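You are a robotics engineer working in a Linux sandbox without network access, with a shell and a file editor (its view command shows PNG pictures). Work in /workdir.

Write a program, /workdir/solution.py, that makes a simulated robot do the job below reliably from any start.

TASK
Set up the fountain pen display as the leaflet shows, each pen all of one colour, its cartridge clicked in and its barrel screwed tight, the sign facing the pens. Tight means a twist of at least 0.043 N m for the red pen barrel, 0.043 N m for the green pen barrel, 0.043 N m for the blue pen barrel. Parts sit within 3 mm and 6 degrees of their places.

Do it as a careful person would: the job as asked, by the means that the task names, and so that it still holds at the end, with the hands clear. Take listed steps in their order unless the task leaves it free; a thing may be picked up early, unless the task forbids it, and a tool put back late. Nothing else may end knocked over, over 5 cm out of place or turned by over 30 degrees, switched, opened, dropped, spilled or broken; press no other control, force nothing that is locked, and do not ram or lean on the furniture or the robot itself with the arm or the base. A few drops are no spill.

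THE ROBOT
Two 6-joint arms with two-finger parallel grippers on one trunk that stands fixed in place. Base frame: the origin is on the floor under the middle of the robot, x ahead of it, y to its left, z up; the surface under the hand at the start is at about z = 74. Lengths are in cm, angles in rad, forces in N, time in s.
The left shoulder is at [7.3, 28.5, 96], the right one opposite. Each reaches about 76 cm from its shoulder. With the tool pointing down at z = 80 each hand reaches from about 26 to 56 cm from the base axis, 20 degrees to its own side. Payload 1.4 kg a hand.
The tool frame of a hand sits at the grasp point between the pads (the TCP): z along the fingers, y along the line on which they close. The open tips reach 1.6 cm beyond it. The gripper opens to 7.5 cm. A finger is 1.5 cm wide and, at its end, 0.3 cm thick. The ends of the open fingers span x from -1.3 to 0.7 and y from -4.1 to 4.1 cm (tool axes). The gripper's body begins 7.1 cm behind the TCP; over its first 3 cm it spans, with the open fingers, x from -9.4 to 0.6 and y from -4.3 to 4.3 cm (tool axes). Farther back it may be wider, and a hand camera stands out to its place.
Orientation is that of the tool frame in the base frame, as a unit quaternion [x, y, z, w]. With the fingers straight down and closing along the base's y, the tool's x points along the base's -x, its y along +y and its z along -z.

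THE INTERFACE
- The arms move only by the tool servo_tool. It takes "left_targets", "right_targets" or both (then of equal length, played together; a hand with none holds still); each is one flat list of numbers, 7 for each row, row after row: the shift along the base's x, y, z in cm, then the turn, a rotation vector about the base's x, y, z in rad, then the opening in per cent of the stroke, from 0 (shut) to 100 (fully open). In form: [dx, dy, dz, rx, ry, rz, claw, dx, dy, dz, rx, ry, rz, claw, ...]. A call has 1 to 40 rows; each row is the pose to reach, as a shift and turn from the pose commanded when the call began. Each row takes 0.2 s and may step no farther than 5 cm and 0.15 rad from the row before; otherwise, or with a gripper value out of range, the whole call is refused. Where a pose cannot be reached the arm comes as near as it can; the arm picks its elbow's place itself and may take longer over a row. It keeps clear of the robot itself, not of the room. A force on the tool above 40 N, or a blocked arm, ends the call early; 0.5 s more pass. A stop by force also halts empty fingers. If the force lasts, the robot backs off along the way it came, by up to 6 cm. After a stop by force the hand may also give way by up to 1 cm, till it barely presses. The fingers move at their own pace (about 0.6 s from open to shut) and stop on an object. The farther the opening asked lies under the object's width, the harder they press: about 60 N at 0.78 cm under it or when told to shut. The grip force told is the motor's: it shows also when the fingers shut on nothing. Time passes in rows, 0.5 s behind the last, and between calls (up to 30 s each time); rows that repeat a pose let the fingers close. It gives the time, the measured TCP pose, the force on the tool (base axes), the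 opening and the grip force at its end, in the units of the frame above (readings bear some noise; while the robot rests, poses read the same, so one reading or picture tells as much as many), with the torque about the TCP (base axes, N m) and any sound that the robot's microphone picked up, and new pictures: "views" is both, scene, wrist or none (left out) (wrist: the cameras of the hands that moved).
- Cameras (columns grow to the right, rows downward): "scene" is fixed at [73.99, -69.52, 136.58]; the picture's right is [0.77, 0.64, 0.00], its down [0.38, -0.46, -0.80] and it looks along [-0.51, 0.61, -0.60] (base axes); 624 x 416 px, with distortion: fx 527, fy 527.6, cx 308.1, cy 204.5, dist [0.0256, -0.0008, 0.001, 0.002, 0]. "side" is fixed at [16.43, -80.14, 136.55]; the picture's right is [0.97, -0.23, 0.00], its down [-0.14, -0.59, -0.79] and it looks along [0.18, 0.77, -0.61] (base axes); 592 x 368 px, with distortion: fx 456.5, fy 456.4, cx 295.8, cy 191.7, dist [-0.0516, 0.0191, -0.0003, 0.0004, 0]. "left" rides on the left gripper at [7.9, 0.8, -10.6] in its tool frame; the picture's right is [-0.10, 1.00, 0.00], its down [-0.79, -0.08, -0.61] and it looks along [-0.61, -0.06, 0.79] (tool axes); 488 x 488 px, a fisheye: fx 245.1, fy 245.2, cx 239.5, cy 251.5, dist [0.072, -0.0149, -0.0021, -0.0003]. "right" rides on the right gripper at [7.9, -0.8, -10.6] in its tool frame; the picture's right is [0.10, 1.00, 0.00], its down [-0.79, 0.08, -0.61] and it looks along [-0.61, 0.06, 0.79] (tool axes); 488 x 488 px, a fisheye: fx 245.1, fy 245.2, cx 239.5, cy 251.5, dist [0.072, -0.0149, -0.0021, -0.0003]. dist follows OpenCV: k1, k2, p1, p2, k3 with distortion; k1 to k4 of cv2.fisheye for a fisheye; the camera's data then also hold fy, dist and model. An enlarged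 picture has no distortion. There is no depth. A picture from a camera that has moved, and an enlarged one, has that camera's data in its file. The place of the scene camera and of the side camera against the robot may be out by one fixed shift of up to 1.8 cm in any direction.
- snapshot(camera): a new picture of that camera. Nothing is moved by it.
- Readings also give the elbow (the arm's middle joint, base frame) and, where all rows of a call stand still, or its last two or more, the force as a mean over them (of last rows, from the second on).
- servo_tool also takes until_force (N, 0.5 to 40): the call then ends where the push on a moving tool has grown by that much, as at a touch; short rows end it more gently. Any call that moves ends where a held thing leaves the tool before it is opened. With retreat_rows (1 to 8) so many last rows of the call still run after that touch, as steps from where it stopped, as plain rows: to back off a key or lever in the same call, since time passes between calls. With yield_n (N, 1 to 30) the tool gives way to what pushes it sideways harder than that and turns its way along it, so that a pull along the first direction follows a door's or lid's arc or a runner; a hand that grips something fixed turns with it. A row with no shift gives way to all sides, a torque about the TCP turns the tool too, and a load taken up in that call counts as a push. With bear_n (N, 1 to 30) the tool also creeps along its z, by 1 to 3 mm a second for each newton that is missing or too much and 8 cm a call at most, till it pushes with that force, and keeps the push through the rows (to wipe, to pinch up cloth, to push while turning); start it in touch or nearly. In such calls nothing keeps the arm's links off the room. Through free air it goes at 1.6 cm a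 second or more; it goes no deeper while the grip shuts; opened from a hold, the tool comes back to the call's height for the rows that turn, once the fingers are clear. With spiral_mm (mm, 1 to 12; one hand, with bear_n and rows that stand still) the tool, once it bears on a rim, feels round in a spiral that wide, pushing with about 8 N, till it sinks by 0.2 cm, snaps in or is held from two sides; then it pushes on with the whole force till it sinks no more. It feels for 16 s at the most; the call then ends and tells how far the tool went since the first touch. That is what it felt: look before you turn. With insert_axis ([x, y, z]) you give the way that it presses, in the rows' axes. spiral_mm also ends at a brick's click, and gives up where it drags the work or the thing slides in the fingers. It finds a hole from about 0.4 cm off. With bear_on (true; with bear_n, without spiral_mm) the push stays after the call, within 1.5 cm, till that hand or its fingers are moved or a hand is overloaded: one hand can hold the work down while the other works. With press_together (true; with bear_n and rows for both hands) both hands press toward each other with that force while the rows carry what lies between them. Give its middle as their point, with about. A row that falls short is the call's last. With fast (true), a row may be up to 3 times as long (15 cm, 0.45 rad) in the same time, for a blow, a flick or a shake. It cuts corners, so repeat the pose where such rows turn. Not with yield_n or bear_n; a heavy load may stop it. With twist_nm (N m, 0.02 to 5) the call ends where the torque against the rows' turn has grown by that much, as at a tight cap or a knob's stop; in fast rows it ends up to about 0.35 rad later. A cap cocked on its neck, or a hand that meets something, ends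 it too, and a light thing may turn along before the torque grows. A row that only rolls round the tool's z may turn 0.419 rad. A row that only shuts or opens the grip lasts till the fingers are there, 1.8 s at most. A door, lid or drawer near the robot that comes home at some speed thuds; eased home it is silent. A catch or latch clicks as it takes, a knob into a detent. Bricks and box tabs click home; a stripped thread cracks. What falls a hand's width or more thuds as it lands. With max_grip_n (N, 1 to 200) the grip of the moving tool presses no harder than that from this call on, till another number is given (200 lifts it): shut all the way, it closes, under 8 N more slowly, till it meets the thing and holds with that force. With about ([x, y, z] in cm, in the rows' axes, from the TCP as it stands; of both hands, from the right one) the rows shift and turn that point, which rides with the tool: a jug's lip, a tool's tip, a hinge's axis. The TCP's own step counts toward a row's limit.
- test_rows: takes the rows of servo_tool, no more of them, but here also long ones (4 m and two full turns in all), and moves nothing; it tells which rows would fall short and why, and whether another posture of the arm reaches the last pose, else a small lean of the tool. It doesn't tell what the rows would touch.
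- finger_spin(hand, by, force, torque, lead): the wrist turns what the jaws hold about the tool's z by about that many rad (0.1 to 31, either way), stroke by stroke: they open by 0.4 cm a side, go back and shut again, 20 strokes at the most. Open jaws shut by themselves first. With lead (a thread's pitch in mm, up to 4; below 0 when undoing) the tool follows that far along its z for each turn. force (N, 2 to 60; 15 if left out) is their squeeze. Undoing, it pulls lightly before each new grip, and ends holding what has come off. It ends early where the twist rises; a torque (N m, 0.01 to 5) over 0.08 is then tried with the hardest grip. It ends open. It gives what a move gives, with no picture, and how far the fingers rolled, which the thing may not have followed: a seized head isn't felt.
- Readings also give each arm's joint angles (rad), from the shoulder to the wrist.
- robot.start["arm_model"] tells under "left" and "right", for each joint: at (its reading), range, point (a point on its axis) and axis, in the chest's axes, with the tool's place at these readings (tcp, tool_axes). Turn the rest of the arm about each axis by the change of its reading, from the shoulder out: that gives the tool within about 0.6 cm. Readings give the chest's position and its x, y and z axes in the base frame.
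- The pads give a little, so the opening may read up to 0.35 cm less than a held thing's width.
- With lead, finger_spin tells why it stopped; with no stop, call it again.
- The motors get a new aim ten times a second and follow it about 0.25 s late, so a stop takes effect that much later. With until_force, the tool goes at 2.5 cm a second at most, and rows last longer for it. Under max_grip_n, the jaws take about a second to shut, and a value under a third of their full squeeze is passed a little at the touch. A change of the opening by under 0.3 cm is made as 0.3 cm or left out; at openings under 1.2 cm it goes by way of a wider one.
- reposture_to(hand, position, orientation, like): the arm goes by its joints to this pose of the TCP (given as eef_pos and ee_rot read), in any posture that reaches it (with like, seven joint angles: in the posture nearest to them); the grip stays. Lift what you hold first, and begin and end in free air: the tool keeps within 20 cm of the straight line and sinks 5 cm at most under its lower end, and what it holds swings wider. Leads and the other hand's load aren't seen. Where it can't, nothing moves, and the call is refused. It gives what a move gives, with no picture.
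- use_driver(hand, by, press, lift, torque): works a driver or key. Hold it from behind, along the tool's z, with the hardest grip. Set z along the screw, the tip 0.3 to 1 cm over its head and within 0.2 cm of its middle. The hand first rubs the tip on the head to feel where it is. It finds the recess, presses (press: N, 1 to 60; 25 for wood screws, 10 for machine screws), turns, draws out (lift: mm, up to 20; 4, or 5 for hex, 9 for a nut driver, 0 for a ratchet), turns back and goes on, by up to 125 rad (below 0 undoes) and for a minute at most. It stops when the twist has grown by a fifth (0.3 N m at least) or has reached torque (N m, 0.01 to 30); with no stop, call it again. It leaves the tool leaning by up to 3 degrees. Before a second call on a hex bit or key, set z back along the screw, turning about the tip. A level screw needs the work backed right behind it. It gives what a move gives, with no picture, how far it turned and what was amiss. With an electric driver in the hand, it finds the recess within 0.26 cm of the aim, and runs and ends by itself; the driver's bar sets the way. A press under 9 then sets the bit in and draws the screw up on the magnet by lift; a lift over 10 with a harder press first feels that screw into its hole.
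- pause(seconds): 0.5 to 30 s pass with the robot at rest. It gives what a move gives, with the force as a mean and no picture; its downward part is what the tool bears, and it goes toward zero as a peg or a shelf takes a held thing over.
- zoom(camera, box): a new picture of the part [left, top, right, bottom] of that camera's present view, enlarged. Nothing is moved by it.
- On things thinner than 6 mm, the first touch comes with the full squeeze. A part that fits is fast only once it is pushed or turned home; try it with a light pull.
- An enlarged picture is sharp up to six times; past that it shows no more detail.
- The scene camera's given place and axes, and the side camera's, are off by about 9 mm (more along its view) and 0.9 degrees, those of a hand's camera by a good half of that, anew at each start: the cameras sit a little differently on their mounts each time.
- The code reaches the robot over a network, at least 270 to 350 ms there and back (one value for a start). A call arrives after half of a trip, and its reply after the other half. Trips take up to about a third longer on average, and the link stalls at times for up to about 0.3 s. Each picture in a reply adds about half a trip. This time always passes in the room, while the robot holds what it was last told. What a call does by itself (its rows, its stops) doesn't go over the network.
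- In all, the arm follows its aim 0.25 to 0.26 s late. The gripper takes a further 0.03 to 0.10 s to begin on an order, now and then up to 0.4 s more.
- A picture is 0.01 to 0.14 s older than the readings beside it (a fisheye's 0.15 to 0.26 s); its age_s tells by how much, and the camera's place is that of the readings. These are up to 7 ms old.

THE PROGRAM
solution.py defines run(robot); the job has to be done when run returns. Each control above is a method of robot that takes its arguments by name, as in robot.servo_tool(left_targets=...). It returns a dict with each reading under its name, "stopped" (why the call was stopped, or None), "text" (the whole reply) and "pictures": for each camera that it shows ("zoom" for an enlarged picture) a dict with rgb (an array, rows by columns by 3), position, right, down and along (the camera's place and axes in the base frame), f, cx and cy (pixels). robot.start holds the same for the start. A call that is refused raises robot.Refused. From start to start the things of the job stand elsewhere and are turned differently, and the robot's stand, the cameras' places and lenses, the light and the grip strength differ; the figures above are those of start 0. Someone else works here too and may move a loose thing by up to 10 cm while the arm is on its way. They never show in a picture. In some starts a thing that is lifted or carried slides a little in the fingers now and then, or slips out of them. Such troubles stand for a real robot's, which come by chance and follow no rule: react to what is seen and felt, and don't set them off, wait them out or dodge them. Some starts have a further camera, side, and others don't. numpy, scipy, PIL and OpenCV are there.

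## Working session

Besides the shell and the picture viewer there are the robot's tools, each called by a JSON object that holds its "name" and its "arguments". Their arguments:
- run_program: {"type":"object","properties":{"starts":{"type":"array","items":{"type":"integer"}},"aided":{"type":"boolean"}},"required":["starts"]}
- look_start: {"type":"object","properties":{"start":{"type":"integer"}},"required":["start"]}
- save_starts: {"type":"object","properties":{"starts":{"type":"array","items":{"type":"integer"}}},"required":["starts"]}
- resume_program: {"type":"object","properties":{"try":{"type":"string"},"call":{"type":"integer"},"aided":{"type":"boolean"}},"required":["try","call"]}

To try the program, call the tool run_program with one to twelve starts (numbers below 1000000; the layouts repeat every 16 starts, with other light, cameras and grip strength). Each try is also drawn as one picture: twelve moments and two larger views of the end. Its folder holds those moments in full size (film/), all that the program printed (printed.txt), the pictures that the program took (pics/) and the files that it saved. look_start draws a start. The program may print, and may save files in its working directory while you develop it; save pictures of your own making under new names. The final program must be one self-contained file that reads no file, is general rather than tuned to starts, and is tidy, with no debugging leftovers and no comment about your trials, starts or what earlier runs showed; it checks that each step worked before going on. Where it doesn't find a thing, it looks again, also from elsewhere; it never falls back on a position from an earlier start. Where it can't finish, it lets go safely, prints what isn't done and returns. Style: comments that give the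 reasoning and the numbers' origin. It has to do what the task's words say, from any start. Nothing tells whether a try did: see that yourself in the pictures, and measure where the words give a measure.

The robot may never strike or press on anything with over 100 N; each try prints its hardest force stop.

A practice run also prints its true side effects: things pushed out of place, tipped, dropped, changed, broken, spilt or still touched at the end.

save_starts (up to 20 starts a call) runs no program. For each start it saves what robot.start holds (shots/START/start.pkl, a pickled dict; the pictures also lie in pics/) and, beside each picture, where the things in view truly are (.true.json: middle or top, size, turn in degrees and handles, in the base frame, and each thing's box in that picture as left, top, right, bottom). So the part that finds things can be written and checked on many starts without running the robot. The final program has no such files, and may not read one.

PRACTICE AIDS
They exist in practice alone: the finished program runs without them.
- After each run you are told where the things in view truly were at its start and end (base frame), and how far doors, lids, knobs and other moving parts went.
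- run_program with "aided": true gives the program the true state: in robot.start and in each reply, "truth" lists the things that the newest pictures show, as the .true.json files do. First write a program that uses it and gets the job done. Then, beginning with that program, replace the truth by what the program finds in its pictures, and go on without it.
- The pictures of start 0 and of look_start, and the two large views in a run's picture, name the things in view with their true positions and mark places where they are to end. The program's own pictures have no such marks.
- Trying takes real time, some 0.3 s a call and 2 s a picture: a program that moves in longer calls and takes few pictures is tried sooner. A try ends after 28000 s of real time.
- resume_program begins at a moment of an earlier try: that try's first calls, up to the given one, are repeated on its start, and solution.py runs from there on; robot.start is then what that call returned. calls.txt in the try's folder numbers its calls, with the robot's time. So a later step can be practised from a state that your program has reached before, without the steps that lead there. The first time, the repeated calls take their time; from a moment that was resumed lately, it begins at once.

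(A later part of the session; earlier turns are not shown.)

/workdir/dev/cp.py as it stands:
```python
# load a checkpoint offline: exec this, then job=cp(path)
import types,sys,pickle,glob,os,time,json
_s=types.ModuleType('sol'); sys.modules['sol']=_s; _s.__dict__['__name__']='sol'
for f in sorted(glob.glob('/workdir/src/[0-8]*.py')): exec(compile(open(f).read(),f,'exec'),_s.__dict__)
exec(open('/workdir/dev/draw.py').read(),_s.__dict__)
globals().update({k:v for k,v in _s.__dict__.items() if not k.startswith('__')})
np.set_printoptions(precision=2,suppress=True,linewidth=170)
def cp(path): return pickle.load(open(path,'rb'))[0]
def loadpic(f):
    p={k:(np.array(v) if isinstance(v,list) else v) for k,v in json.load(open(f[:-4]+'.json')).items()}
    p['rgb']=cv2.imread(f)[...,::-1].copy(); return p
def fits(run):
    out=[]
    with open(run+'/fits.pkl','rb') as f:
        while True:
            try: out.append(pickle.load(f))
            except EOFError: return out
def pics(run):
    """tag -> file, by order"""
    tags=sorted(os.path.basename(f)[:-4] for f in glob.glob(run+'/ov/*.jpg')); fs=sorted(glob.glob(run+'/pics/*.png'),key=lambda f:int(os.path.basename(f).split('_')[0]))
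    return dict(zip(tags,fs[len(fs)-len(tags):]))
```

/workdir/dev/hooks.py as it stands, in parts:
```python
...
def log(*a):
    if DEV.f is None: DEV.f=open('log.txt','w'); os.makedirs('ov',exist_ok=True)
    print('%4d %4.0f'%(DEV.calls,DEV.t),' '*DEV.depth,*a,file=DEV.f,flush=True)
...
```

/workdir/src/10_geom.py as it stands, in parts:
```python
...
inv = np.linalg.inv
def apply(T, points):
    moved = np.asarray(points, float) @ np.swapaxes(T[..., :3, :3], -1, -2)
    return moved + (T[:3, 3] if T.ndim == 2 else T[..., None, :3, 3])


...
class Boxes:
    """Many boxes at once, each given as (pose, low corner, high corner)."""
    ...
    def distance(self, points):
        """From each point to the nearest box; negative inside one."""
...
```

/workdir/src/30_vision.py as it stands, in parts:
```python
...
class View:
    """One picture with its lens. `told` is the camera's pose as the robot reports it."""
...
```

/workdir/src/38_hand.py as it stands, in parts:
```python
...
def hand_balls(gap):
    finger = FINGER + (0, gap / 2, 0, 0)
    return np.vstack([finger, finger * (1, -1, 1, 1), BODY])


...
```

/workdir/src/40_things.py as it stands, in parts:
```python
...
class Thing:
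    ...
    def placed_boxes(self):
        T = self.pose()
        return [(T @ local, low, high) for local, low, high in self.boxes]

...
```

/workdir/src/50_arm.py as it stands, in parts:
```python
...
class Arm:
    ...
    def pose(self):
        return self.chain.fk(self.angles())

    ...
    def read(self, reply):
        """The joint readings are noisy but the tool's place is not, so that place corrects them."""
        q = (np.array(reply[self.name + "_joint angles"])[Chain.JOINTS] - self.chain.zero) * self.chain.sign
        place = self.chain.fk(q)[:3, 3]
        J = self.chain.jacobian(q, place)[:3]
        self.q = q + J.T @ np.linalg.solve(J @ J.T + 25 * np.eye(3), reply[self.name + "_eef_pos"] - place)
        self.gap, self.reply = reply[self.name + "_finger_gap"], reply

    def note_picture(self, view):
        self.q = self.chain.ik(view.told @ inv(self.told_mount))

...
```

```bash
cd /workdir && grep -n 'TROUBLE\|!!\|CHECKPOINT' runs/029_start34/log.txt | sed 's/  */ /g' | cut -c1-150 | head -50; echo; grep -n 'TROUBLE\|!!\|CHECKPOINT' runs/029_start39/log.txt | sed 's/  */ /g' | cut -c1-150 | head -50
```

```text
101: 47 81 CHECKPOINT 0 47
135: 62 120 TROUBLE the right arm cannot reach along its way
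243: 118 218 CHECKPOINT 1 118
256: 125 242 TROUBLE the left hand shut to 0.00 cm on the green nib unit
280: 140 272 TROUBLE something is in the way of the left hand
301: 151 294 TROUBLE something is in the way of the left hand
381: 189 380 TROUBLE something is in the way of the left hand
405: 203 410 TROUBLE the left hand shut to 0.00 cm on the green nib unit
440: 222 454 !! servo_tool stopped in row 6 (left hand): the held thing left the tool; the commanded pose is now the measured one stopped in row 6 (le
441: 222 454 TROUBLE the left arm did not get there: stopped in row 6 (left hand): the held thing left the tool; the commanded pose is now the measure
450: 225 456 TROUBLE no free way for the left arm
453: 226 461 CHECKPOINT 1 226
630: 309 616 CHECKPOINT 2 309
645: 314 633 TROUBLE the green nib unit is not where it was
706: 345 703 TROUBLE the right hand shut to 1.43 cm on the green nib unit
883: 435 872 CHECKPOINT 3 435
982: 475 939 !! servo_tool None heard: snap
1001: 481 946 CHECKPOINT 4 481
1077: 512 993 !! servo_tool None heard: snap
1096: 518 999 CHECKPOINT 5 518
1119: 529 1026 !! servo_tool stopped in row 18 (left hand): the held thing left the tool; the commanded pose is now the measured one stopped in row 18
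1120: 529 1026 TROUBLE the left arm did not get there: stopped in row 18 (left hand): the held thing left the tool; the commanded pose is now the meas
1164: 566 1115 TROUBLE cannot find the blue cartridge
1168: 569 1121 CHECKPOINT 5 569
1171: 569 1121 TROUBLE cannot find the blue cartridge
1207: 601 1196 TROUBLE cannot find the blue cartridge
1211: 604 1202 CHECKPOINT 5 604
1427: 690 1391 !! servo_tool None left hand out of reach, approached as far as the arm can: row 1 (row 1: the arm can't take that pose from this postu
1428: 690 1391 TROUBLE the left arm did not get there: no room
1481: 723 1478 !! servo_tool None left hand out of reach, approached as far as the arm can: row 1 (row 1: the arm can't take that pose from this postu
1482: 723 1478 TROUBLE the left arm did not get there: no room
1520: 742 1511 TROUBLE the red barrel is not between the fingers
1610: 786 1609 !! servo_tool stopped in row 17 (left hand): the torque grew by the amount asked; the commanded pose is now the measured one 
1618: 791 1625 !! servo_tool None left hand out of reach, approached as far as the arm can: row 1 (row 1: the arm can't take that pose from this postu
1619: 791 1625 TROUBLE the left arm did not get there: no room
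1654: 810 1670 !! servo_tool stopped in row 3 (right hand): the torque grew by the amount asked; the commanded pose is now the measured one 
1660: 814 1678 !! servo_tool stopped in row 6 (right hand): the torque grew by the amount asked; the commanded pose is now the measured one 
1679: 820 1685 CHECKPOINT 6 820
1845: 881 1815 TROUBLE the green barrel does not go into its place
2022: 966 2042 !! servo_tool stopped in row 24 (left hand): the torque grew by the amount asked; the commanded pose is now the measured one 
2028: 970 2055 !! servo_tool stopped in row 7 (left hand): the torque grew by the amount asked; the commanded pose is now the measured one 
2049: 976 2062 CHECKPOINT 7 976
2051: 976 2062 CHECKPOINT 7 976
2053: 976 2062 CHECKPOINT 7 976
2146:1017 2131 CHECKPOINT 8 1017
2247:1062 2201 CHECKPOINT 9 1062

108: 44 75 CHECKPOINT 0 44
267: 116 198 CHECKPOINT 1 116
416: 183 318 CHECKPOINT 2 183
599: 266 472 CHECKPOINT 3 266
736: 319 581 TROUBLE the red cartridge does not go into its place
803: 348 616 !! servo_tool None heard: snap
807: 350 620 !! servo_tool None right hand out of reach, approached as far as the arm can: row 1 (row 1: the arm is stretched; short by 0.0 cm and 0.0
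808: 350 620 TROUBLE the right arm did not get there: no room
861: 378 668 !! servo_tool stopped in row 2 (left hand): the arm was blocked; the commanded pose is now the measured one 
862: 378 668 TROUBLE the left arm did not get there: stopped in row 2 (left hand): the arm was blocked; the commanded pose is now the measured one
962: 418 748 TROUBLE something is in the way of the left hand
1005: 445 801 TROUBLE the left hand shut to 1.45 cm on the red cartridge
1053: 478 852 TROUBLE the left hand shut to 1.45 cm on the red cartridge
1079: 496 879 TROUBLE the red cartridge is not where it was
1083: 499 885 CHECKPOINT 3 499
1187: 541 947 !! servo_tool None heard: snap
1206: 547 954 CHECKPOINT 4 547
1334: 600 1035 TROUBLE the right arm cannot reach along its way
1379: 635 1133 TROUBLE cannot find the blue cartridge
1383: 638 1139 CHECKPOINT 4 638
1394: 643 1146 TROUBLE the red cartridge is not where it was
1429: 668 1181 TROUBLE the red cartridge is not where it was
1467: 693 1224 TROUBLE the left hand shut to 1.43 cm on the red cartridge
1550: 730 1300 TROUBLE the red cartridge is not where it was
1577: 749 1327 TROUBLE the red cartridge is not where it was
1615: 776 1370 TROUBLE the left hand shut to 1.45 cm on the red cartridge
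1658: 811 1436 TROUBLE cannot find the red cartridge
1662: 814 1441 CHECKPOINT 4 814
1665: 814 1441 TROUBLE cannot find the blue cartridge
1699: 842 1502 TROUBLE cannot find the blue cartridge
1703: 845 1508 CHECKPOINT 4 845
1705: 845 1508 CHECKPOINT 4 845
1836: 889 1576 TROUBLE the right arm cannot reach along its way
2046: 961 1711 TROUBLE the green barrel does not go into its place
2303:1074 2008 !! servo_tool stopped in row 20 (right hand): the torque grew by the amount asked; the commanded pose is now the measured one 
2309:1078 2020 !! servo_tool stopped in row 11 (right hand): the torque grew by the amount asked; the commanded pose is now the measured one 
2329:1084 2027 CHECKPOINT 5 1084
2331:1084 2027 CHECKPOINT 5 1084
2333:1084 2027 CHECKPOINT 5 1084
2335:1084 2027 CHECKPOINT 5 1084
2557:1182 2196 CHECKPOINT 6 1182
2570:1186 2202 TROUBLE the bottle is not where it was
2672:1234 2275 CHECKPOINT 7 1234
```

```bash
cd /workdir && F() { sed -n "$2,$3p" runs/$1/log.txt | grep -v '  = ' | sed 's/  */ /g;s/\[ /[/g;s/ \]/]/g;s/\. / /g;s/\.\]/]/g' | cut -c1-150; }; F 029_start34 118 137; echo ...; F 029_start34 244 302; echo ...; F 029_start34 1108 1122
```

```text
 53 102 left grip (0, 45) -> gap 1.19 force 44.9
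 54 104 left 9 rows at [39.2 36.9 79.9] miss mm [-2.7 0 -2.9] q [2 4 8 -5 4 8]
 55 104 left sees nib holder 0.94/72 su 2.1 d [0.6 -1.5 -0.1] r [-0.2 0.3 -0]
 55 104 left roll 31.0
 55 104 left sees red nib unit 0.98/80 su 0.4 d [0 -0.1 -0] r [-0.1 -0.1 -0]
 55 104 > hand_over left red nib unit
 56 109 left 15 rows at [50 10.1 82] miss mm [-0.2 1.4 -0.4] q [1 -5 0 14 -10 10]
 57 109 left sees stand 0.99/66 su 1.9 d [-0.8 0.3 -0.8] r [0 0.1 -0.1]
 57 109 left sees red nib unit 0.89/86 su 0.2 d [0.1 -0.1 0.1] r [-0.1 -0.1 -0]
 60 120 right 41 rows at [43.3 5.1 83.8] miss mm [2.2 -0.6 0.5] q [-5 -1 -5 6 -2 1]
 61 120 left sees stand 0.99/64 su 1.4 d [0 0.1 -0.4] r [0 0 -0]
 61 120 left roll 2.0
 61 120 left sees red nib unit 0.89/86 su 0.2 d [0.1 0.1 -0] r [0.1 0.1 0]
 62 120 right sees stand 1.00/79 su 1.2 d [-3.1 -0.9 0.6] r [-0.1 -0.3 -0.2]
 62 120 right roll -24.0
 62 120 right sees red nib unit 0.88/117 su 2.1 d [0.7 -0.7 -1.2] r [-0.2 0.2 0.2]
 62 120 > close_in right [-1.18 -1.08 0.02] 0.15
 62 120 TROUBLE the right arm cannot reach along its way
 62 120 > recover red nib unit 1
 62 120 > free_hands red nib unit
...
 118 218 > persist green nib unit
 118 218 > install green nib unit
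 118 218 > fetch green nib unit
 118 218 > pick left green nib unit grip(tilt 102 w 1.11 span 2.00 c 2.3) 3.50
 118 218 > reach_for left green nib unit grip(tilt 102 w 1.11 span 2.00 c 2.3) 3.50
 119 228 right 32 rows at [23.2 -50.1 99.2] miss mm [1.6 -1.1 2.3] q [3 -1 -10 2 3 5]
 120 232 left 15 rows at [55.7 49 82.6] miss mm [1 2 7.9] q [2 -22 12 -7 -4 -5]
 121 232 > close_in left [0 0 1.6] 0.25
 122 236 left 9 rows at [55.6 48.9 78.4] miss mm [-0.3 0.5 0.9] q [1 3 -11 11 -2 0]
 124 239 left 8 rows at [55.6 49 76.3] miss mm [0.2 1.2 8.1] q [1 -7 -21 30 -2 0]
 124 239 > shut_on left green nib unit grip(tilt 102 w 1.11 span 2.00 c 2.3)
 125 242 left grip (0, 15) -> gap 0.00 force 1.6
 125 242 TROUBLE the left hand shut to 0.00 cm on the green nib unit
 125 242 > recover green nib unit 1
 125 242 > free_hands green nib unit
 125 242 > back_off left
 127 245 left grip (1.2,) -> gap 1.19 force 0.0
 129 249 left 11 rows at [55.6 49 80.4] miss mm [-3.6 -0.8 -6.7] q [2 6 14 -4 0 0]
 129 249 > follow_stand
 130 249 scene sees stand 1.00/170 su 0.7 d [-0 -0 -0] r [-0 -0 0]
 130 249 > sees green nib unit
 130 249 > go_and_see left [55.48 46.65 74.78]
 131 255 left 15 rows at [49.3 55.7 80.2] miss mm [2.1 3.4 7.8] q [1 -8 -18 12 -4 0]
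 132 255 left sees nib holder 0.99/67 su 2.3 d [-2.8 2.4 0.2] r [0.4 0.4 0.1]
 132 255 left MISSES green nib unit 0.14/91
 132 255 > find [green nib unit]
 133 260 left 17 rows at [23.2 50.2 98.9] miss mm [2.5 1.6 -0.5] q [-2 4 -4 -7 1 -2]
 135 260 scene sees green nib unit 0.90/105 su 1.5 d [-0 -0.1 -0] r [-0 -0.6 0.2]
 135 260 > install green nib unit
 135 260 > fetch green nib unit
 135 260 > pick left green nib unit grip(tilt 90 w 1.11 span 2.00 c 2.3) 3.50
 135 260 > reach_for left green nib unit grip(tilt 90 w 1.11 span 2.00 c 2.3) 3.50
 136 266 left 15 rows at [54.2 48.7 81.7] miss mm [-2.1 -0.7 2.2] q [0 -12 16 0 -1 2]
 137 266 > close_in left [0 0 1.6] 0.25
 138 270 left 8 rows at [54.6 48.7 79.9] miss mm [2.2 -0.8 19.8] q [3 -18 -40 51 18 -4]
 140 272 left 6 rows at [54.6 48.6 79.9] miss mm [2.5 -1.5 19.2] q [3 -24 -24 38 26 -4]
 140 272 TROUBLE something is in the way of the left hand
 140 272 > recover green nib unit 2
 140 272 > free_hands None
 140 272 > back_off left
 143 278 left 11 rows at [54.5 48.6 84.8] miss mm [-1 -0.1 -0.5] q [2 -7 16 -7 5 0]
 143 278 > follow_stand
 144 278 scene sees stand 1.00/137 su 0.6 d [-0 -0 -0] r [-0 0 0]
 144 278 > sees green nib unit
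 144 278 > go_and_see left [54.78 46.4 74.77]
 145 282 left 10 rows at [48.4 55.3 79.1] miss mm [0.1 1.4 -2.6] q [1 12 -14 6 -4 -2]
 146 282 left sees nib holder 0.90/69 su 1.4 d [-0.7 0.5 0.5] r [0.1 0 0.1]
 146 282 left roll -1.6
 146 282 left sees green nib unit 0.80/55 su 1.4 d [-0.2 -0.2 0.6] r [0.2 -0.5 0.1]
 146 282 > install green nib unit
 146 282 > fetch green nib unit
 146 282 > pick left green nib unit grip(tilt 90 w 1.11 span 2.00 c 2.3) 3.50
 146 282 > reach_for left green nib unit grip(tilt 90 w 1.11 span 2.00 c 2.3) 3.50
 147 288 left 13 rows at [54.4 48.7 81.8] miss mm [-0.3 -0.4 3.3] q [1 -3 -6 10 4 0]
 148 288 > close_in left [0 0 1.6] 0.25
 149 291 left 9 rows at [54.6 48.7 79.9] miss mm [2 -1.1 19.6] q [2 -22 -31 45 19 -2]
 151 294 left 6 rows at [54.6 48.6 79.9] miss mm [2 -1.3 19] q [3 -28 -16 34 23 -2]
 151 294 TROUBLE something is in the way of the left hand
 151 294 > recover green nib unit 3
...
 522 1009 left sees blue cartridge 0.94/63 su 1.5 d [-0.1 -0 0.2] r [0.1 -0.1 -0]
 523 1012 left 7 rows at [43.3 -13.7 81] miss mm [0.7 0.1 0.7] q [1 1 -4 3 1 3]
 524 1012 left sees barrel holder 0.96/67 su 0.9 d [-0.1 0.2 -0.1] r [-0 -0 0]
 524 1012 left sees blue cartridge 0.90/63 su 1.5 d [-0.1 0 0.1] r [0 -0.1 -0]
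 525 1015 left 5 rows at [43.2 -13.6 78.9] miss mm [-0.1 1 0.6] q [2 -5 7 -1 3 3]
 525 1015 > shut_on left blue cartridge grip(tilt 30 w 0.70 span 0.70 c 0.2)
 526 1017 left grip (0, 25) -> gap 0.59 force 23.0
 527 1020 left 10 rows at [43 -13.3 82.2] miss mm [-2.3 3.8 -11.3] q [2 8 24 -14 1 -2]
 528 1020 left sees barrel holder 0.95/59 su 0.8 d [-0.6 -0.1 0.2] r [-0.1 -0 -0]
 528 1020 left sees blue cartridge 0.92/50 su 1.5 d [0.1 -0 1] r [0.1 -0.3 -0]
 528 1020 > set_in left blue cartridge
 529 1026 !! servo_tool stopped in row 18 (left hand): the held thing left the tool; the commanded pose is now the measured one stopped in row 18 (lef
 529 1026 TROUBLE the left arm did not get there: stopped in row 18 (left hand): the held thing left the tool; the commanded pose is now the measured 
 529 1026 > recover blue cartridge 1
 529 1026 > free_hands blue cartridge
```

```bash
cd /workdir && dev/V 029_start34 3 0.9 121 123 135 139 146 150
```

```text
(no output)
```

View /workdir/dev/a.png

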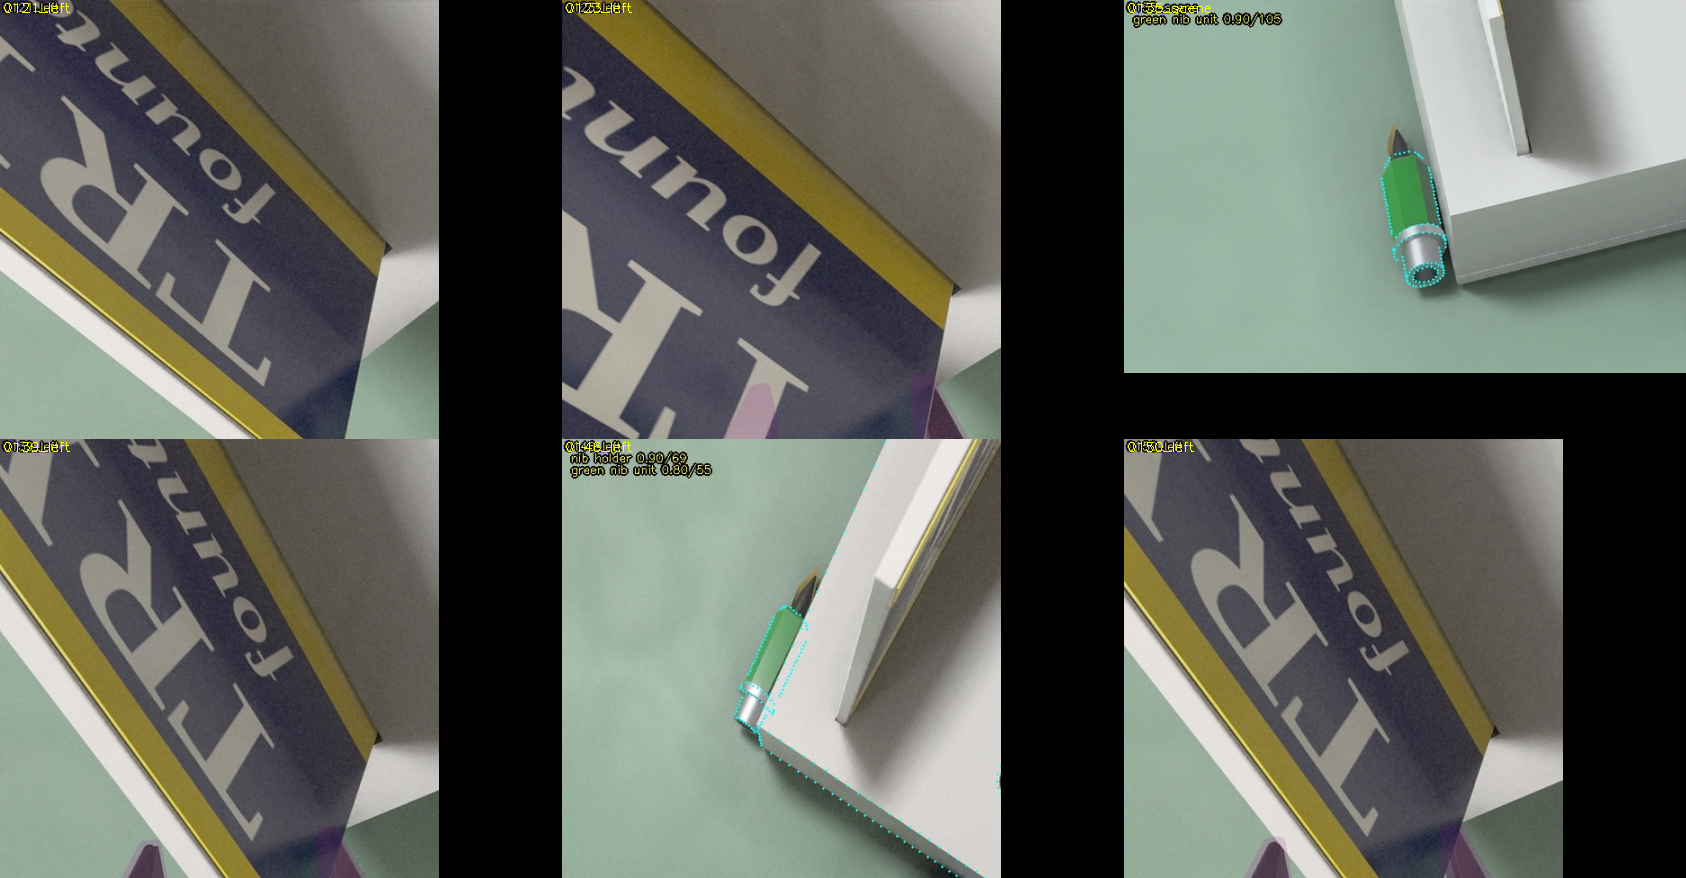

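```bash
cd /workdir && sed -n 1,58p src/38_hand.py && cat > dev/t1.py <<'EOF'
exec(open('/workdir/dev/cp.py').read())
job=cp('/workdir/runs/029_start34/cp_2.pkl'); w=job.world; arm=w.arms[0]
P=pics('/workdir/runs/029_start34')
for tag in('0123_left','0139_left','0150_left'):
    v=View(loadpic(P[tag])); arm.note_picture(v); T=arm.pose(); print(T[:3,3])
    S=inv(T)@w.sign.pose(); print(apply(S,[(-7,0,7.5),(7,0,7.5),(7,0,1)]))
    b=hand_balls(3.5); d=Boxes(w.sign.placed_boxes()).distance(apply(T,b[:,:3]))-b[:,3]; k=d.argsort()[:2]; print(d[k],b[k])
    d=Boxes(w.nib_holder.placed_boxes()).distance(apply(T,b[:,:3]))-b[:,3]; k=d.argsort()[:2]; print(d[k],b[k])
EOF
python dev/t1.py
```

```text
# ----------------------------------------------------------------------------------------------
# The hand's shape, in the tool frame.
# ----------------------------------------------------------------------------------------------

STROKE = 7.5
DOWN = pose(np.diag([-1.0, 1, -1]))
FRONT, BACK, TIP = 0.62, -0.5, 1.6  # a finger's end: its x (the camera is at the front) and its z
PAD = np.array([0, 0, TIP - 0.5])   # where small things are held
FINGER_Z = [-5.5, -4.6, -3.3, -1.0, TIP]
FINGER_BACK = [-9.5, -9.5, -5.6, -2.9, BACK]
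FINGER_THICK = [2.45, 2.25, 1.72, 0.77, 0.29]


def finger_balls():
    """Balls (x, y, z, radius) that fill the +y finger of a shut hand."""
    balls, z = [], TIP - 0.15
    while z > -5.5:
        r = np.interp(z, FINGER_Z, FINGER_THICK) / 2
        back, front = np.interp(z, FINGER_Z, FINGER_BACK) + r, FRONT - r
        balls += [(x, r, z, r) for x in np.linspace(back, front, min(6, 2 + int((front - back) / (2.2 * r))))]
        z -= 1.9 * r
    return np.array(balls)


def fill(low, high, size):
    """Balls that cover a box, about `size` apart."""
    span = np.subtract(high, low)
    count = np.ceil(span / size).astype(int)
    cell = span / count
    return np.array([np.r_[low + cell * (np.array(k) + 0.5), 0.42 * norm(cell)] for k in np.ndindex(*count)])


FINGER = finger_balls()
# Rails, motor, camera and its stick. The radii include 0.4 cm for the doubt in the hand's lean.
BODY = np.vstack([fill((-9.5, -4.4, -9.0), (FRONT, 4.4, -5.5), 3.5), [(-4.4, 0, z, 3.2) for z in (-11, -14, -17)],
                  [(8.9, 0, -11.8, 2.3)], [(x, 0, -11.9, 1.0) for x in (-0.5, 1.5, 3.5, 5.5)]]) + (0, 0, 0, 0.4)
# Balls on the joint frames of the upper arm, the forearm and the wrist with its side motor.
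LIMBS = {1: [(0, 0, z, 4.6) for z in (6, 13, 20, 26.4)],
         2: [(-0.24 * z, 0, z, 4.2) for z in (5, 10, 15, 20, 24.5)],
         3: [(-4.0, 0, 3.5, 3.8), (-4.5, 0, 7.4, 3.8)]}


def hand_balls(gap):
    finger = FINGER + (0, gap / 2, 0, 0)
    return np.vstack([finger, finger * (1, -1, 1, 1), BODY])


def hand_hulls(gap):
    """Convex pieces of the hand, as corner lists: what it hides in a picture."""
    rings = [[(x, gap / 2 + y, z) for x in (np.interp(z, FINGER_Z, FINGER_BACK), FRONT)
              for y in (0, np.interp(z, FINGER_Z, FINGER_THICK))] for z in (-5.5, -4.6, -3.3, -2.1, -1, -0.1, 0.8, TIP)]
    fingers = [np.array(a + b) * (1, side, 1) for a, b in zip(rings, rings[1:]) for side in (-1, 1)]
    return fingers + [box_corners((-9.5, -4.4, -9), (FRONT, 4.4, -5.5)), box_corners((-7.3, -3, -20), (-1.5, 3, -9))]


def finger_edges(gap):
[55.79 48.8  78.47]
[[ 2.36  0.64 -6.77]
 [12.39 -9.13 -6.93]
 [14.01 -7.57 -0.84]]
[0.6  1.35] [[-1.07  0.   -7.25  2.78]
 [-1.07  2.93 -7.25  2.78]]
[0.79 0.8 ] [[ 0.36  2.01  0.38  0.26]
 [ 0.32  2.05 -0.11  0.3 ]]
[54.86 48.74 80.04]
[[ 2.66  1.01 -4.62]
 [14.92 -5.57 -3.14]
 [15.12 -3.79  3.11]]
[1.8  2.07] [[-1.07  0.   -7.25  2.78]
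 [ 0.26  2.11 -0.69  0.36]]
[0.28 0.46] [[0.46 1.91 1.45 0.16]
 [0.15 1.91 1.45 0.16]]
[54.83 48.83 80.02]
[[ 2.69  0.95 -4.66]
 [14.94 -5.69 -3.31]
 [15.2  -3.94  2.94]]
[1.8  2.15] [[-1.07  0.   -7.25  2.78]
 [ 0.26  2.11 -0.69  0.36]]
[0.32 0.54] [[0.46 1.91 1.45 0.16]
 [0.15 1.91 1.45 0.16]]
```

```bash
cd /workdir && cat > dev/F <<'EOF'
#!/bin/bash
# dev/F RUN from to : log lines by number
sed -n "$2,$3p" $(ls -d /workdir/runs/$1* | tail -1)/log.txt | grep -v '  = \|sees \(stand\|nib holder\|barrel holder\) [01]\.[89]' | sed 's/  */ /g;s/\[ /[/g;s/ \]/]/g;s/\. / /g;s/\.\]/]/g;s/ su [0-9.]* d / d /;s/ q \[.*//' | cut -c1-140
EOF
chmod +x dev/F; dev/F 029_start39 1270 1345; echo ...; dev/F 029_start39 1812 1838
```

```text
 572 999 right sees blue cartridge 0.98/47 d [-0 0 0] r [0 0 0]
 573 999 scene sees blue nib unit 0.97/83 d [0 0 -0] r [0 0 -0]
 573 999 scene sees blue cartridge 0.80/39 d [-0 0 -0] r [0 0 -0]
 574 999 side sees blue nib unit 0.88/104 d [-0 0 -0] r [0 -0 0.1]
 574 999 side sees blue cartridge 1.00/29 d [0.1 0 -0] r [0 0 -0]
 575 1003 right 7 rows at [52.3 3.1 84.7] miss mm [-8.5 -5.9 -2.9]
 576 1003 right sees blue nib unit 0.87/65 d [-0 -0 -0] r [-0 0 0.1]
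 576 1003 right sees blue cartridge 0.92/47 d [-0 0 0] r [0 0 0]
 577 1003 scene sees blue nib unit 0.98/73 d [0 0 -0] r [0 0 -0]
 577 1003 scene sees blue cartridge 0.71/39 d [-0 0 0] r [0 0.1 -0]
 578 1003 side sees blue nib unit 0.90/94 d [-0 0 -0] r [0 -0 0.1]
 578 1003 side sees blue cartridge 1.00/29 d [0 0 -0] r [0 0 -0]
 579 1008 right 8 rows at [52.2 3.1 83.8] miss mm [-9.6 -6.6 -12]
 580 1008 right sees blue nib unit 0.84/45 d [0 0 0] r [-0 0 0.1]
 580 1008 right sees blue cartridge 0.80/47 d [0 0 0] r [0 0 -0]
 581 1008 scene sees blue nib unit 0.96/54 d [0 0 -0] r [0 0 -0]
 581 1008 scene MISSES blue cartridge 0.50/38
 582 1008 side sees stand 1.00/185 d [-0 -0 0] r [0 -0 -0]
 582 1008 side sees blue nib unit 0.86/86 d [0 0 -0] r [0 -0 0.1]
 582 1008 side sees blue cartridge 1.00/29 d [-0 -0 0] r [-0 -0 0]
 583 1012 right 8 rows at [52.4 3.2 83.3] miss mm [-7.8 -5.7 -9.6]
 583 1012 > settle right blue cartridge
 583 1012 > sunk right blue cartridge
 584 1014 right 4 rows at [51.6 2.6 81.7] miss mm [-8.4 -5.3 -16.1]
 585 1014 right sees blue cartridge 0.76/39 d [-0.1 -0.1 0] r [0 0.1 0]
 586 1014 scene sees blue cartridge 0.90/29 d [0 0 0] r [-0 0.1 0]
 587 1014 side sees stand 1.00/191 d [-0 -0 0] r [0 -0 0]
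 587 1014 side sees blue nib unit 0.87/67 d [0 -0 -0] r [-0 0 0]
 587 1014 side sees blue cartridge 1.00/21 d [0.1 0 -0] r [-0.1 0.1 -0]
 587 1014 height -2.70 [-1.86 -1.21 -1.8]
 587 1014 > press_in right blue cartridge
 587 1014 > push_home right blue cartridge
 588 1017 right 2 rows at [51.6 2.7 81.6] miss mm [-0.3 -0.6 -1.9]
 589 1018 right 2 rows at [51.5 2.7 81.6] miss mm [-0.3 0.3 -0.3]
 590 1020 right 2 rows at [51.5 2.7 81.5] miss mm [-0.3 -0.1 -0.7]
 591 1021 right 2 rows at [51.5 2.7 81.4] miss mm [-0.1 0.3 -0.7]
 592 1022 right 2 rows at [51.4 2.7 81.3] miss mm [-0.7 -0.1 -0.8]
 593 1023 right 2 rows at [51.4 2.8 81.3] miss mm [-0 0.3 -0.5]
 594 1025 right 2 rows at [51.3 2.7 81.1] miss mm [-1.3 -0.6 -1.7]
 595 1026 right 2 rows at [51.2 2.7 80.9] miss mm [-0.5 -0.5 -1.7]
 596 1027 right 2 rows at [51.1 2.6 80.4] miss mm [-0.9 -0.3 -5.7]
 597 1028 right 2 rows at [51.1 2.6 80.3] miss mm [-0.2 0.1 -0.9]
 598 1030 right 2 rows at [51.3 2.8 79.8] miss mm [2 1.9 -4.8]
 599 1033 right 12 rows at [51.9 3.1 81.3] miss mm [5.9 2.7 14.9]
 599 1033 > let_go right
 600 1035 right grip (2.0,) -> gap 2.01 force 1.0
 600 1035 > rise right blue cartridge
 600 1035 TROUBLE the right arm cannot reach along its way
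 600 1035 > recover blue cartridge 1
 600 1035 > free_hands blue cartridge
 600 1035 > back_off right
 603 1040 right 11 rows at [48.9 1.8 81.6] miss mm [-6.9 0.2 -30.3]
 603 1040 > follow_stand
 604 1040 scene sees stand 1.00/192 d [0 -0 0] r [-0 0 0]
 604 1040 > sees blue cartridge
 604 1040 > go_and_see left [51.96 3.15 79.39]
 605 1046 right 26 rows at [22.4 -50.1 96.5] miss mm [-5.8 -1.2 -25.4]
 606 1052 left 24 rows at [49 3.5 86.2] miss mm [-10.4 -5.4 -0.6]
 607 1052 > recognise left <sol.View object at 0x7f09c1d86350> stand
...
 881 1565 right 6 rows at [57.6 3.7 84.4] miss mm [-13.5 -8.6 -31.4]
 882 1567 right 7 rows at [57.7 4 82.9] miss mm [-11.9 -5.8 -23.8]
 882 1567 > settle right green barrel
 882 1567 > sunk right green barrel
 883 1569 right 4 rows at [57.7 4 82.6] miss mm [-0.9 0.1 -2.8]
 884 1569 right sees green nib unit 0.93/18 d [0 -0 0] r [0 -0 -0.1]
 884 1569 right sees green barrel 0.89/52 d [0 -1.2 -0] r [-2.1 5.2 0]
 885 1569 scene sees green nib unit 0.92/15 d [0 -0 -0] r [0 0 -0]
 885 1569 scene sees green barrel 0.84/29 d [-0.1 -0 -0.1] r [-0 -0.5 0]
 886 1569 side sees nib holder 1.00/59 d [-0 -0 -0] r [0 0 0]
 886 1569 side sees green nib unit 0.67/35 d [0 0 -0] r [0 -0 -0]
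 886 1569 side sees green barrel 0.82/18 d [-0.1 -0 0] r [0 -0.2 -0]
 886 1569 height -2.73 [-1.58 -0.73 -2.13]
 886 1569 > press_in right green barrel
 886 1569 > push_home right green barrel
 887 1573 right 4 rows at [57.7 4.1 82.8] miss mm [-0.1 -0.4 -1.1]
 888 1574 right 4 rows at [57.8 4.1 82.9] miss mm [0.8 0.1 1.4]
 888 1574 > let_go right
 889 1576 right grip (2.88,) -> gap 2.88 force 0.1
 889 1576 > rise right green barrel
 889 1576 TROUBLE the right arm cannot reach along its way
 889 1576 > recover green barrel 1
 889 1576 > free_hands green barrel
```

```bash
cd /workdir && grep -h '!!' runs/0[12]*/log.txt | grep 'short by' | sed 's/  */ /g' | cut -d' ' -f4- | sed 's/[0-9.]\+/N/g' | sort | uniq -c | sort -rn | head -12; grep -h '!!' runs/029*/log.txt | grep 'short by' | sed 's/  */ /g' | head; dev/F 029_start39 798 830; sed -n 348,353p runs/029_start39/calls.txt | cut -c1-300
```

```text
     11 !! test_rows None left hand would fall short: row N, N, N, N, N, N, N, N, N, N, N (row N: the arm would meet the robot's body; short by N cm and N rad; no clear posture reaches the last pose from here)
     11 !! test_rows None left hand would fall short: row N, N, N, N, N, N, N, N (row N: the arm would meet the robot's body; short by N cm and N rad; no clear posture reaches the last pose from here)
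     10 !! test_rows None right hand would fall short: row N, N, N, N, N, N, N (row N: the arm would meet the robot's body; short by N cm and N rad; no clear posture reaches the last pose from here)
      7 !! test_rows None right hand would fall short: row N, N, N, N, N, N, N, N, N, N (row N: the arm would meet the robot's body; short by N cm and N rad; no clear posture reaches the last pose from here)
      7 !! test_rows None right hand would fall short: row N, N, N (row N: joint N at its end (N is at the shoulder); short by N cm and N rad; another posture of the arm reaches the last pose)
      6 !! test_rows None right hand would fall short: row N, N, N, N, N (row N: the arm would meet the robot's body; short by N cm and N rad; no clear posture reaches the last pose from here)
      6 !! test_rows None left hand would fall short: row N, N, N, N, N, N, N, N, N, N (row N: the arm would meet the robot's body; short by N cm and N rad; no clear posture reaches the last pose from here)
      5 !! test_rows None right hand would fall short: row N, N, N, N, N, N, N, N (row N: the arm would meet the robot's body; short by N cm and N rad; no clear posture reaches the last pose from here)
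      5 !! test_rows None right hand would fall short: row N, N, N, N (row N: the arm would meet the robot's body; short by N cm and N rad; no clear posture reaches the last pose from here)
      5 !! test_rows None left hand would fall short: row N, N, N, N, N, N, N, N, N, N, N, N (row N: the arm would meet the robot's body; short by N cm and N rad; no clear posture reaches the last pose from here)
      5 !! test_rows None left hand would fall short: row N, N, N, N, N, N, N (row N: the arm would meet the robot's body; short by N cm and N rad; no clear posture reaches the last pose from here)
      5 !! test_rows None left hand would fall short: row N, N, N, N, N (row N: the arm would meet the robot's body; short by N cm and N rad; no clear posture reaches the last pose from here)
 690 1391 !! servo_tool None left hand out of reach, approached as far as the arm can: row 1 (row 1: the arm can't take that pose from this posture; short by 0.0 cm and 0.07 rad)
 723 1478 !! servo_tool None left hand out of reach, approached as far as the arm can: row 1 (row 1: the arm can't take that pose from this posture; short by 0.0 cm and 0.07 rad)
 791 1625 !! servo_tool None left hand out of reach, approached as far as the arm can: row 1 (row 1: the arm can't take that pose from this posture; short by 0.0 cm and 0.052 rad)
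 350 620 !! servo_tool None right hand out of reach, approached as far as the arm can: row 1 (row 1: the arm is stretched; short by 0.0 cm and 0.052 rad)
 343 609 right 2 rows at [63.7 5.6 83.1] miss mm [-0.1 0.5 -1.8]
 344 611 right 2 rows at [63.6 5.7 82.9] miss mm [-0.2 0.3 -1.9]
 345 612 right 2 rows at [63.6 5.6 82.8] miss mm [-0.7 -0.4 -1.8]
 346 614 right 2 rows at [63.5 5.6 82.6] miss mm [-0.8 0.4 -1.1]
 347 615 right 2 rows at [63.4 5.6 82.3] miss mm [-1.5 -0.2 -3.5]
 348 616 !! servo_tool None heard: snap
 348 616 right 2 rows at [63.2 5.7 82.1] miss mm [-1.2 0.2 -1.9]
 349 619 right 9 rows at [63.8 5.6 83.4] miss mm [5.5 -0 12.7]
 349 619 > let_go right
 350 620 !! servo_tool None right hand out of reach, approached as far as the arm can: row 1 (row 1: the arm is stretched; short by 0.0 cm a
 350 620 TROUBLE the right arm did not get there: no room
 350 620 > recover red cartridge 2
 350 620 > free_hands red cartridge
 350 620 > back_off right
 353 625 right 11 rows at [62.8 5.6 85.1] miss mm [-10.5 -0 -34.5]
 353 625 > follow_stand
 354 625 scene sees stand 1.00/218 d [-0 -0 0] r [-0 0 -0]
 354 625 > sees red cartridge
 354 625 > go_and_see left [64.81 5.67 81.63]
 355 633 right 31 rows at [22.2 -49.9 96.8] miss mm [-7.9 0.8 -22.3]
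 356 639 left 25 rows at [61.3 7.7 87.8] miss mm [-1.5 2.2 1]
 357 639 > recognise left <sol.View object at 0x7f09c1da2fd0> stand
 357 639 left sees stand 1.00/163 d [-0.9 -0.1 -0.2] r [0 -0.1 -0]
 358 639 left sees stand 1.00/66 d [0.1 0.2 -0.1] r [-0 0 -0]
 358 639 left sees red cartridge 0.89/63 d [-0.2 0.6 0.5] r [-0.3 0 -0.1]
 358 639 > install red cartridge
 358 639 > reach_for left red cartridge grip(tilt 45 w 0.70 span 0.70 c 0.7) 2.20
 359 642 left 4 rows at [64.2 6.1 89.2] miss mm [1 1.3 1.6]
 360 642 left sees stand 1.00/113 d [0.3 0.9 0.7] r [0.1 0.2 0]
 360 642 left MISSES nib holder 0.11/37
 360 642 left sees red nib unit 0.89/85 d [-7.4 -1.3 2.9] r [0.5 0.1 -1.8]
 360 642 left sees red cartridge 0.98/65 d [-0 0.6 -0.5] r [0.3 -1.4 0.1]
 360 642 > close_in left [0 0 1.6] 0.25
348 616.1 s servo_tool
349 618.9 s servo_tool
350 620.5 s servo_tool
351 621.9 s pause
352 622.2 s test_rows
353 625.3 s servo_tool
```

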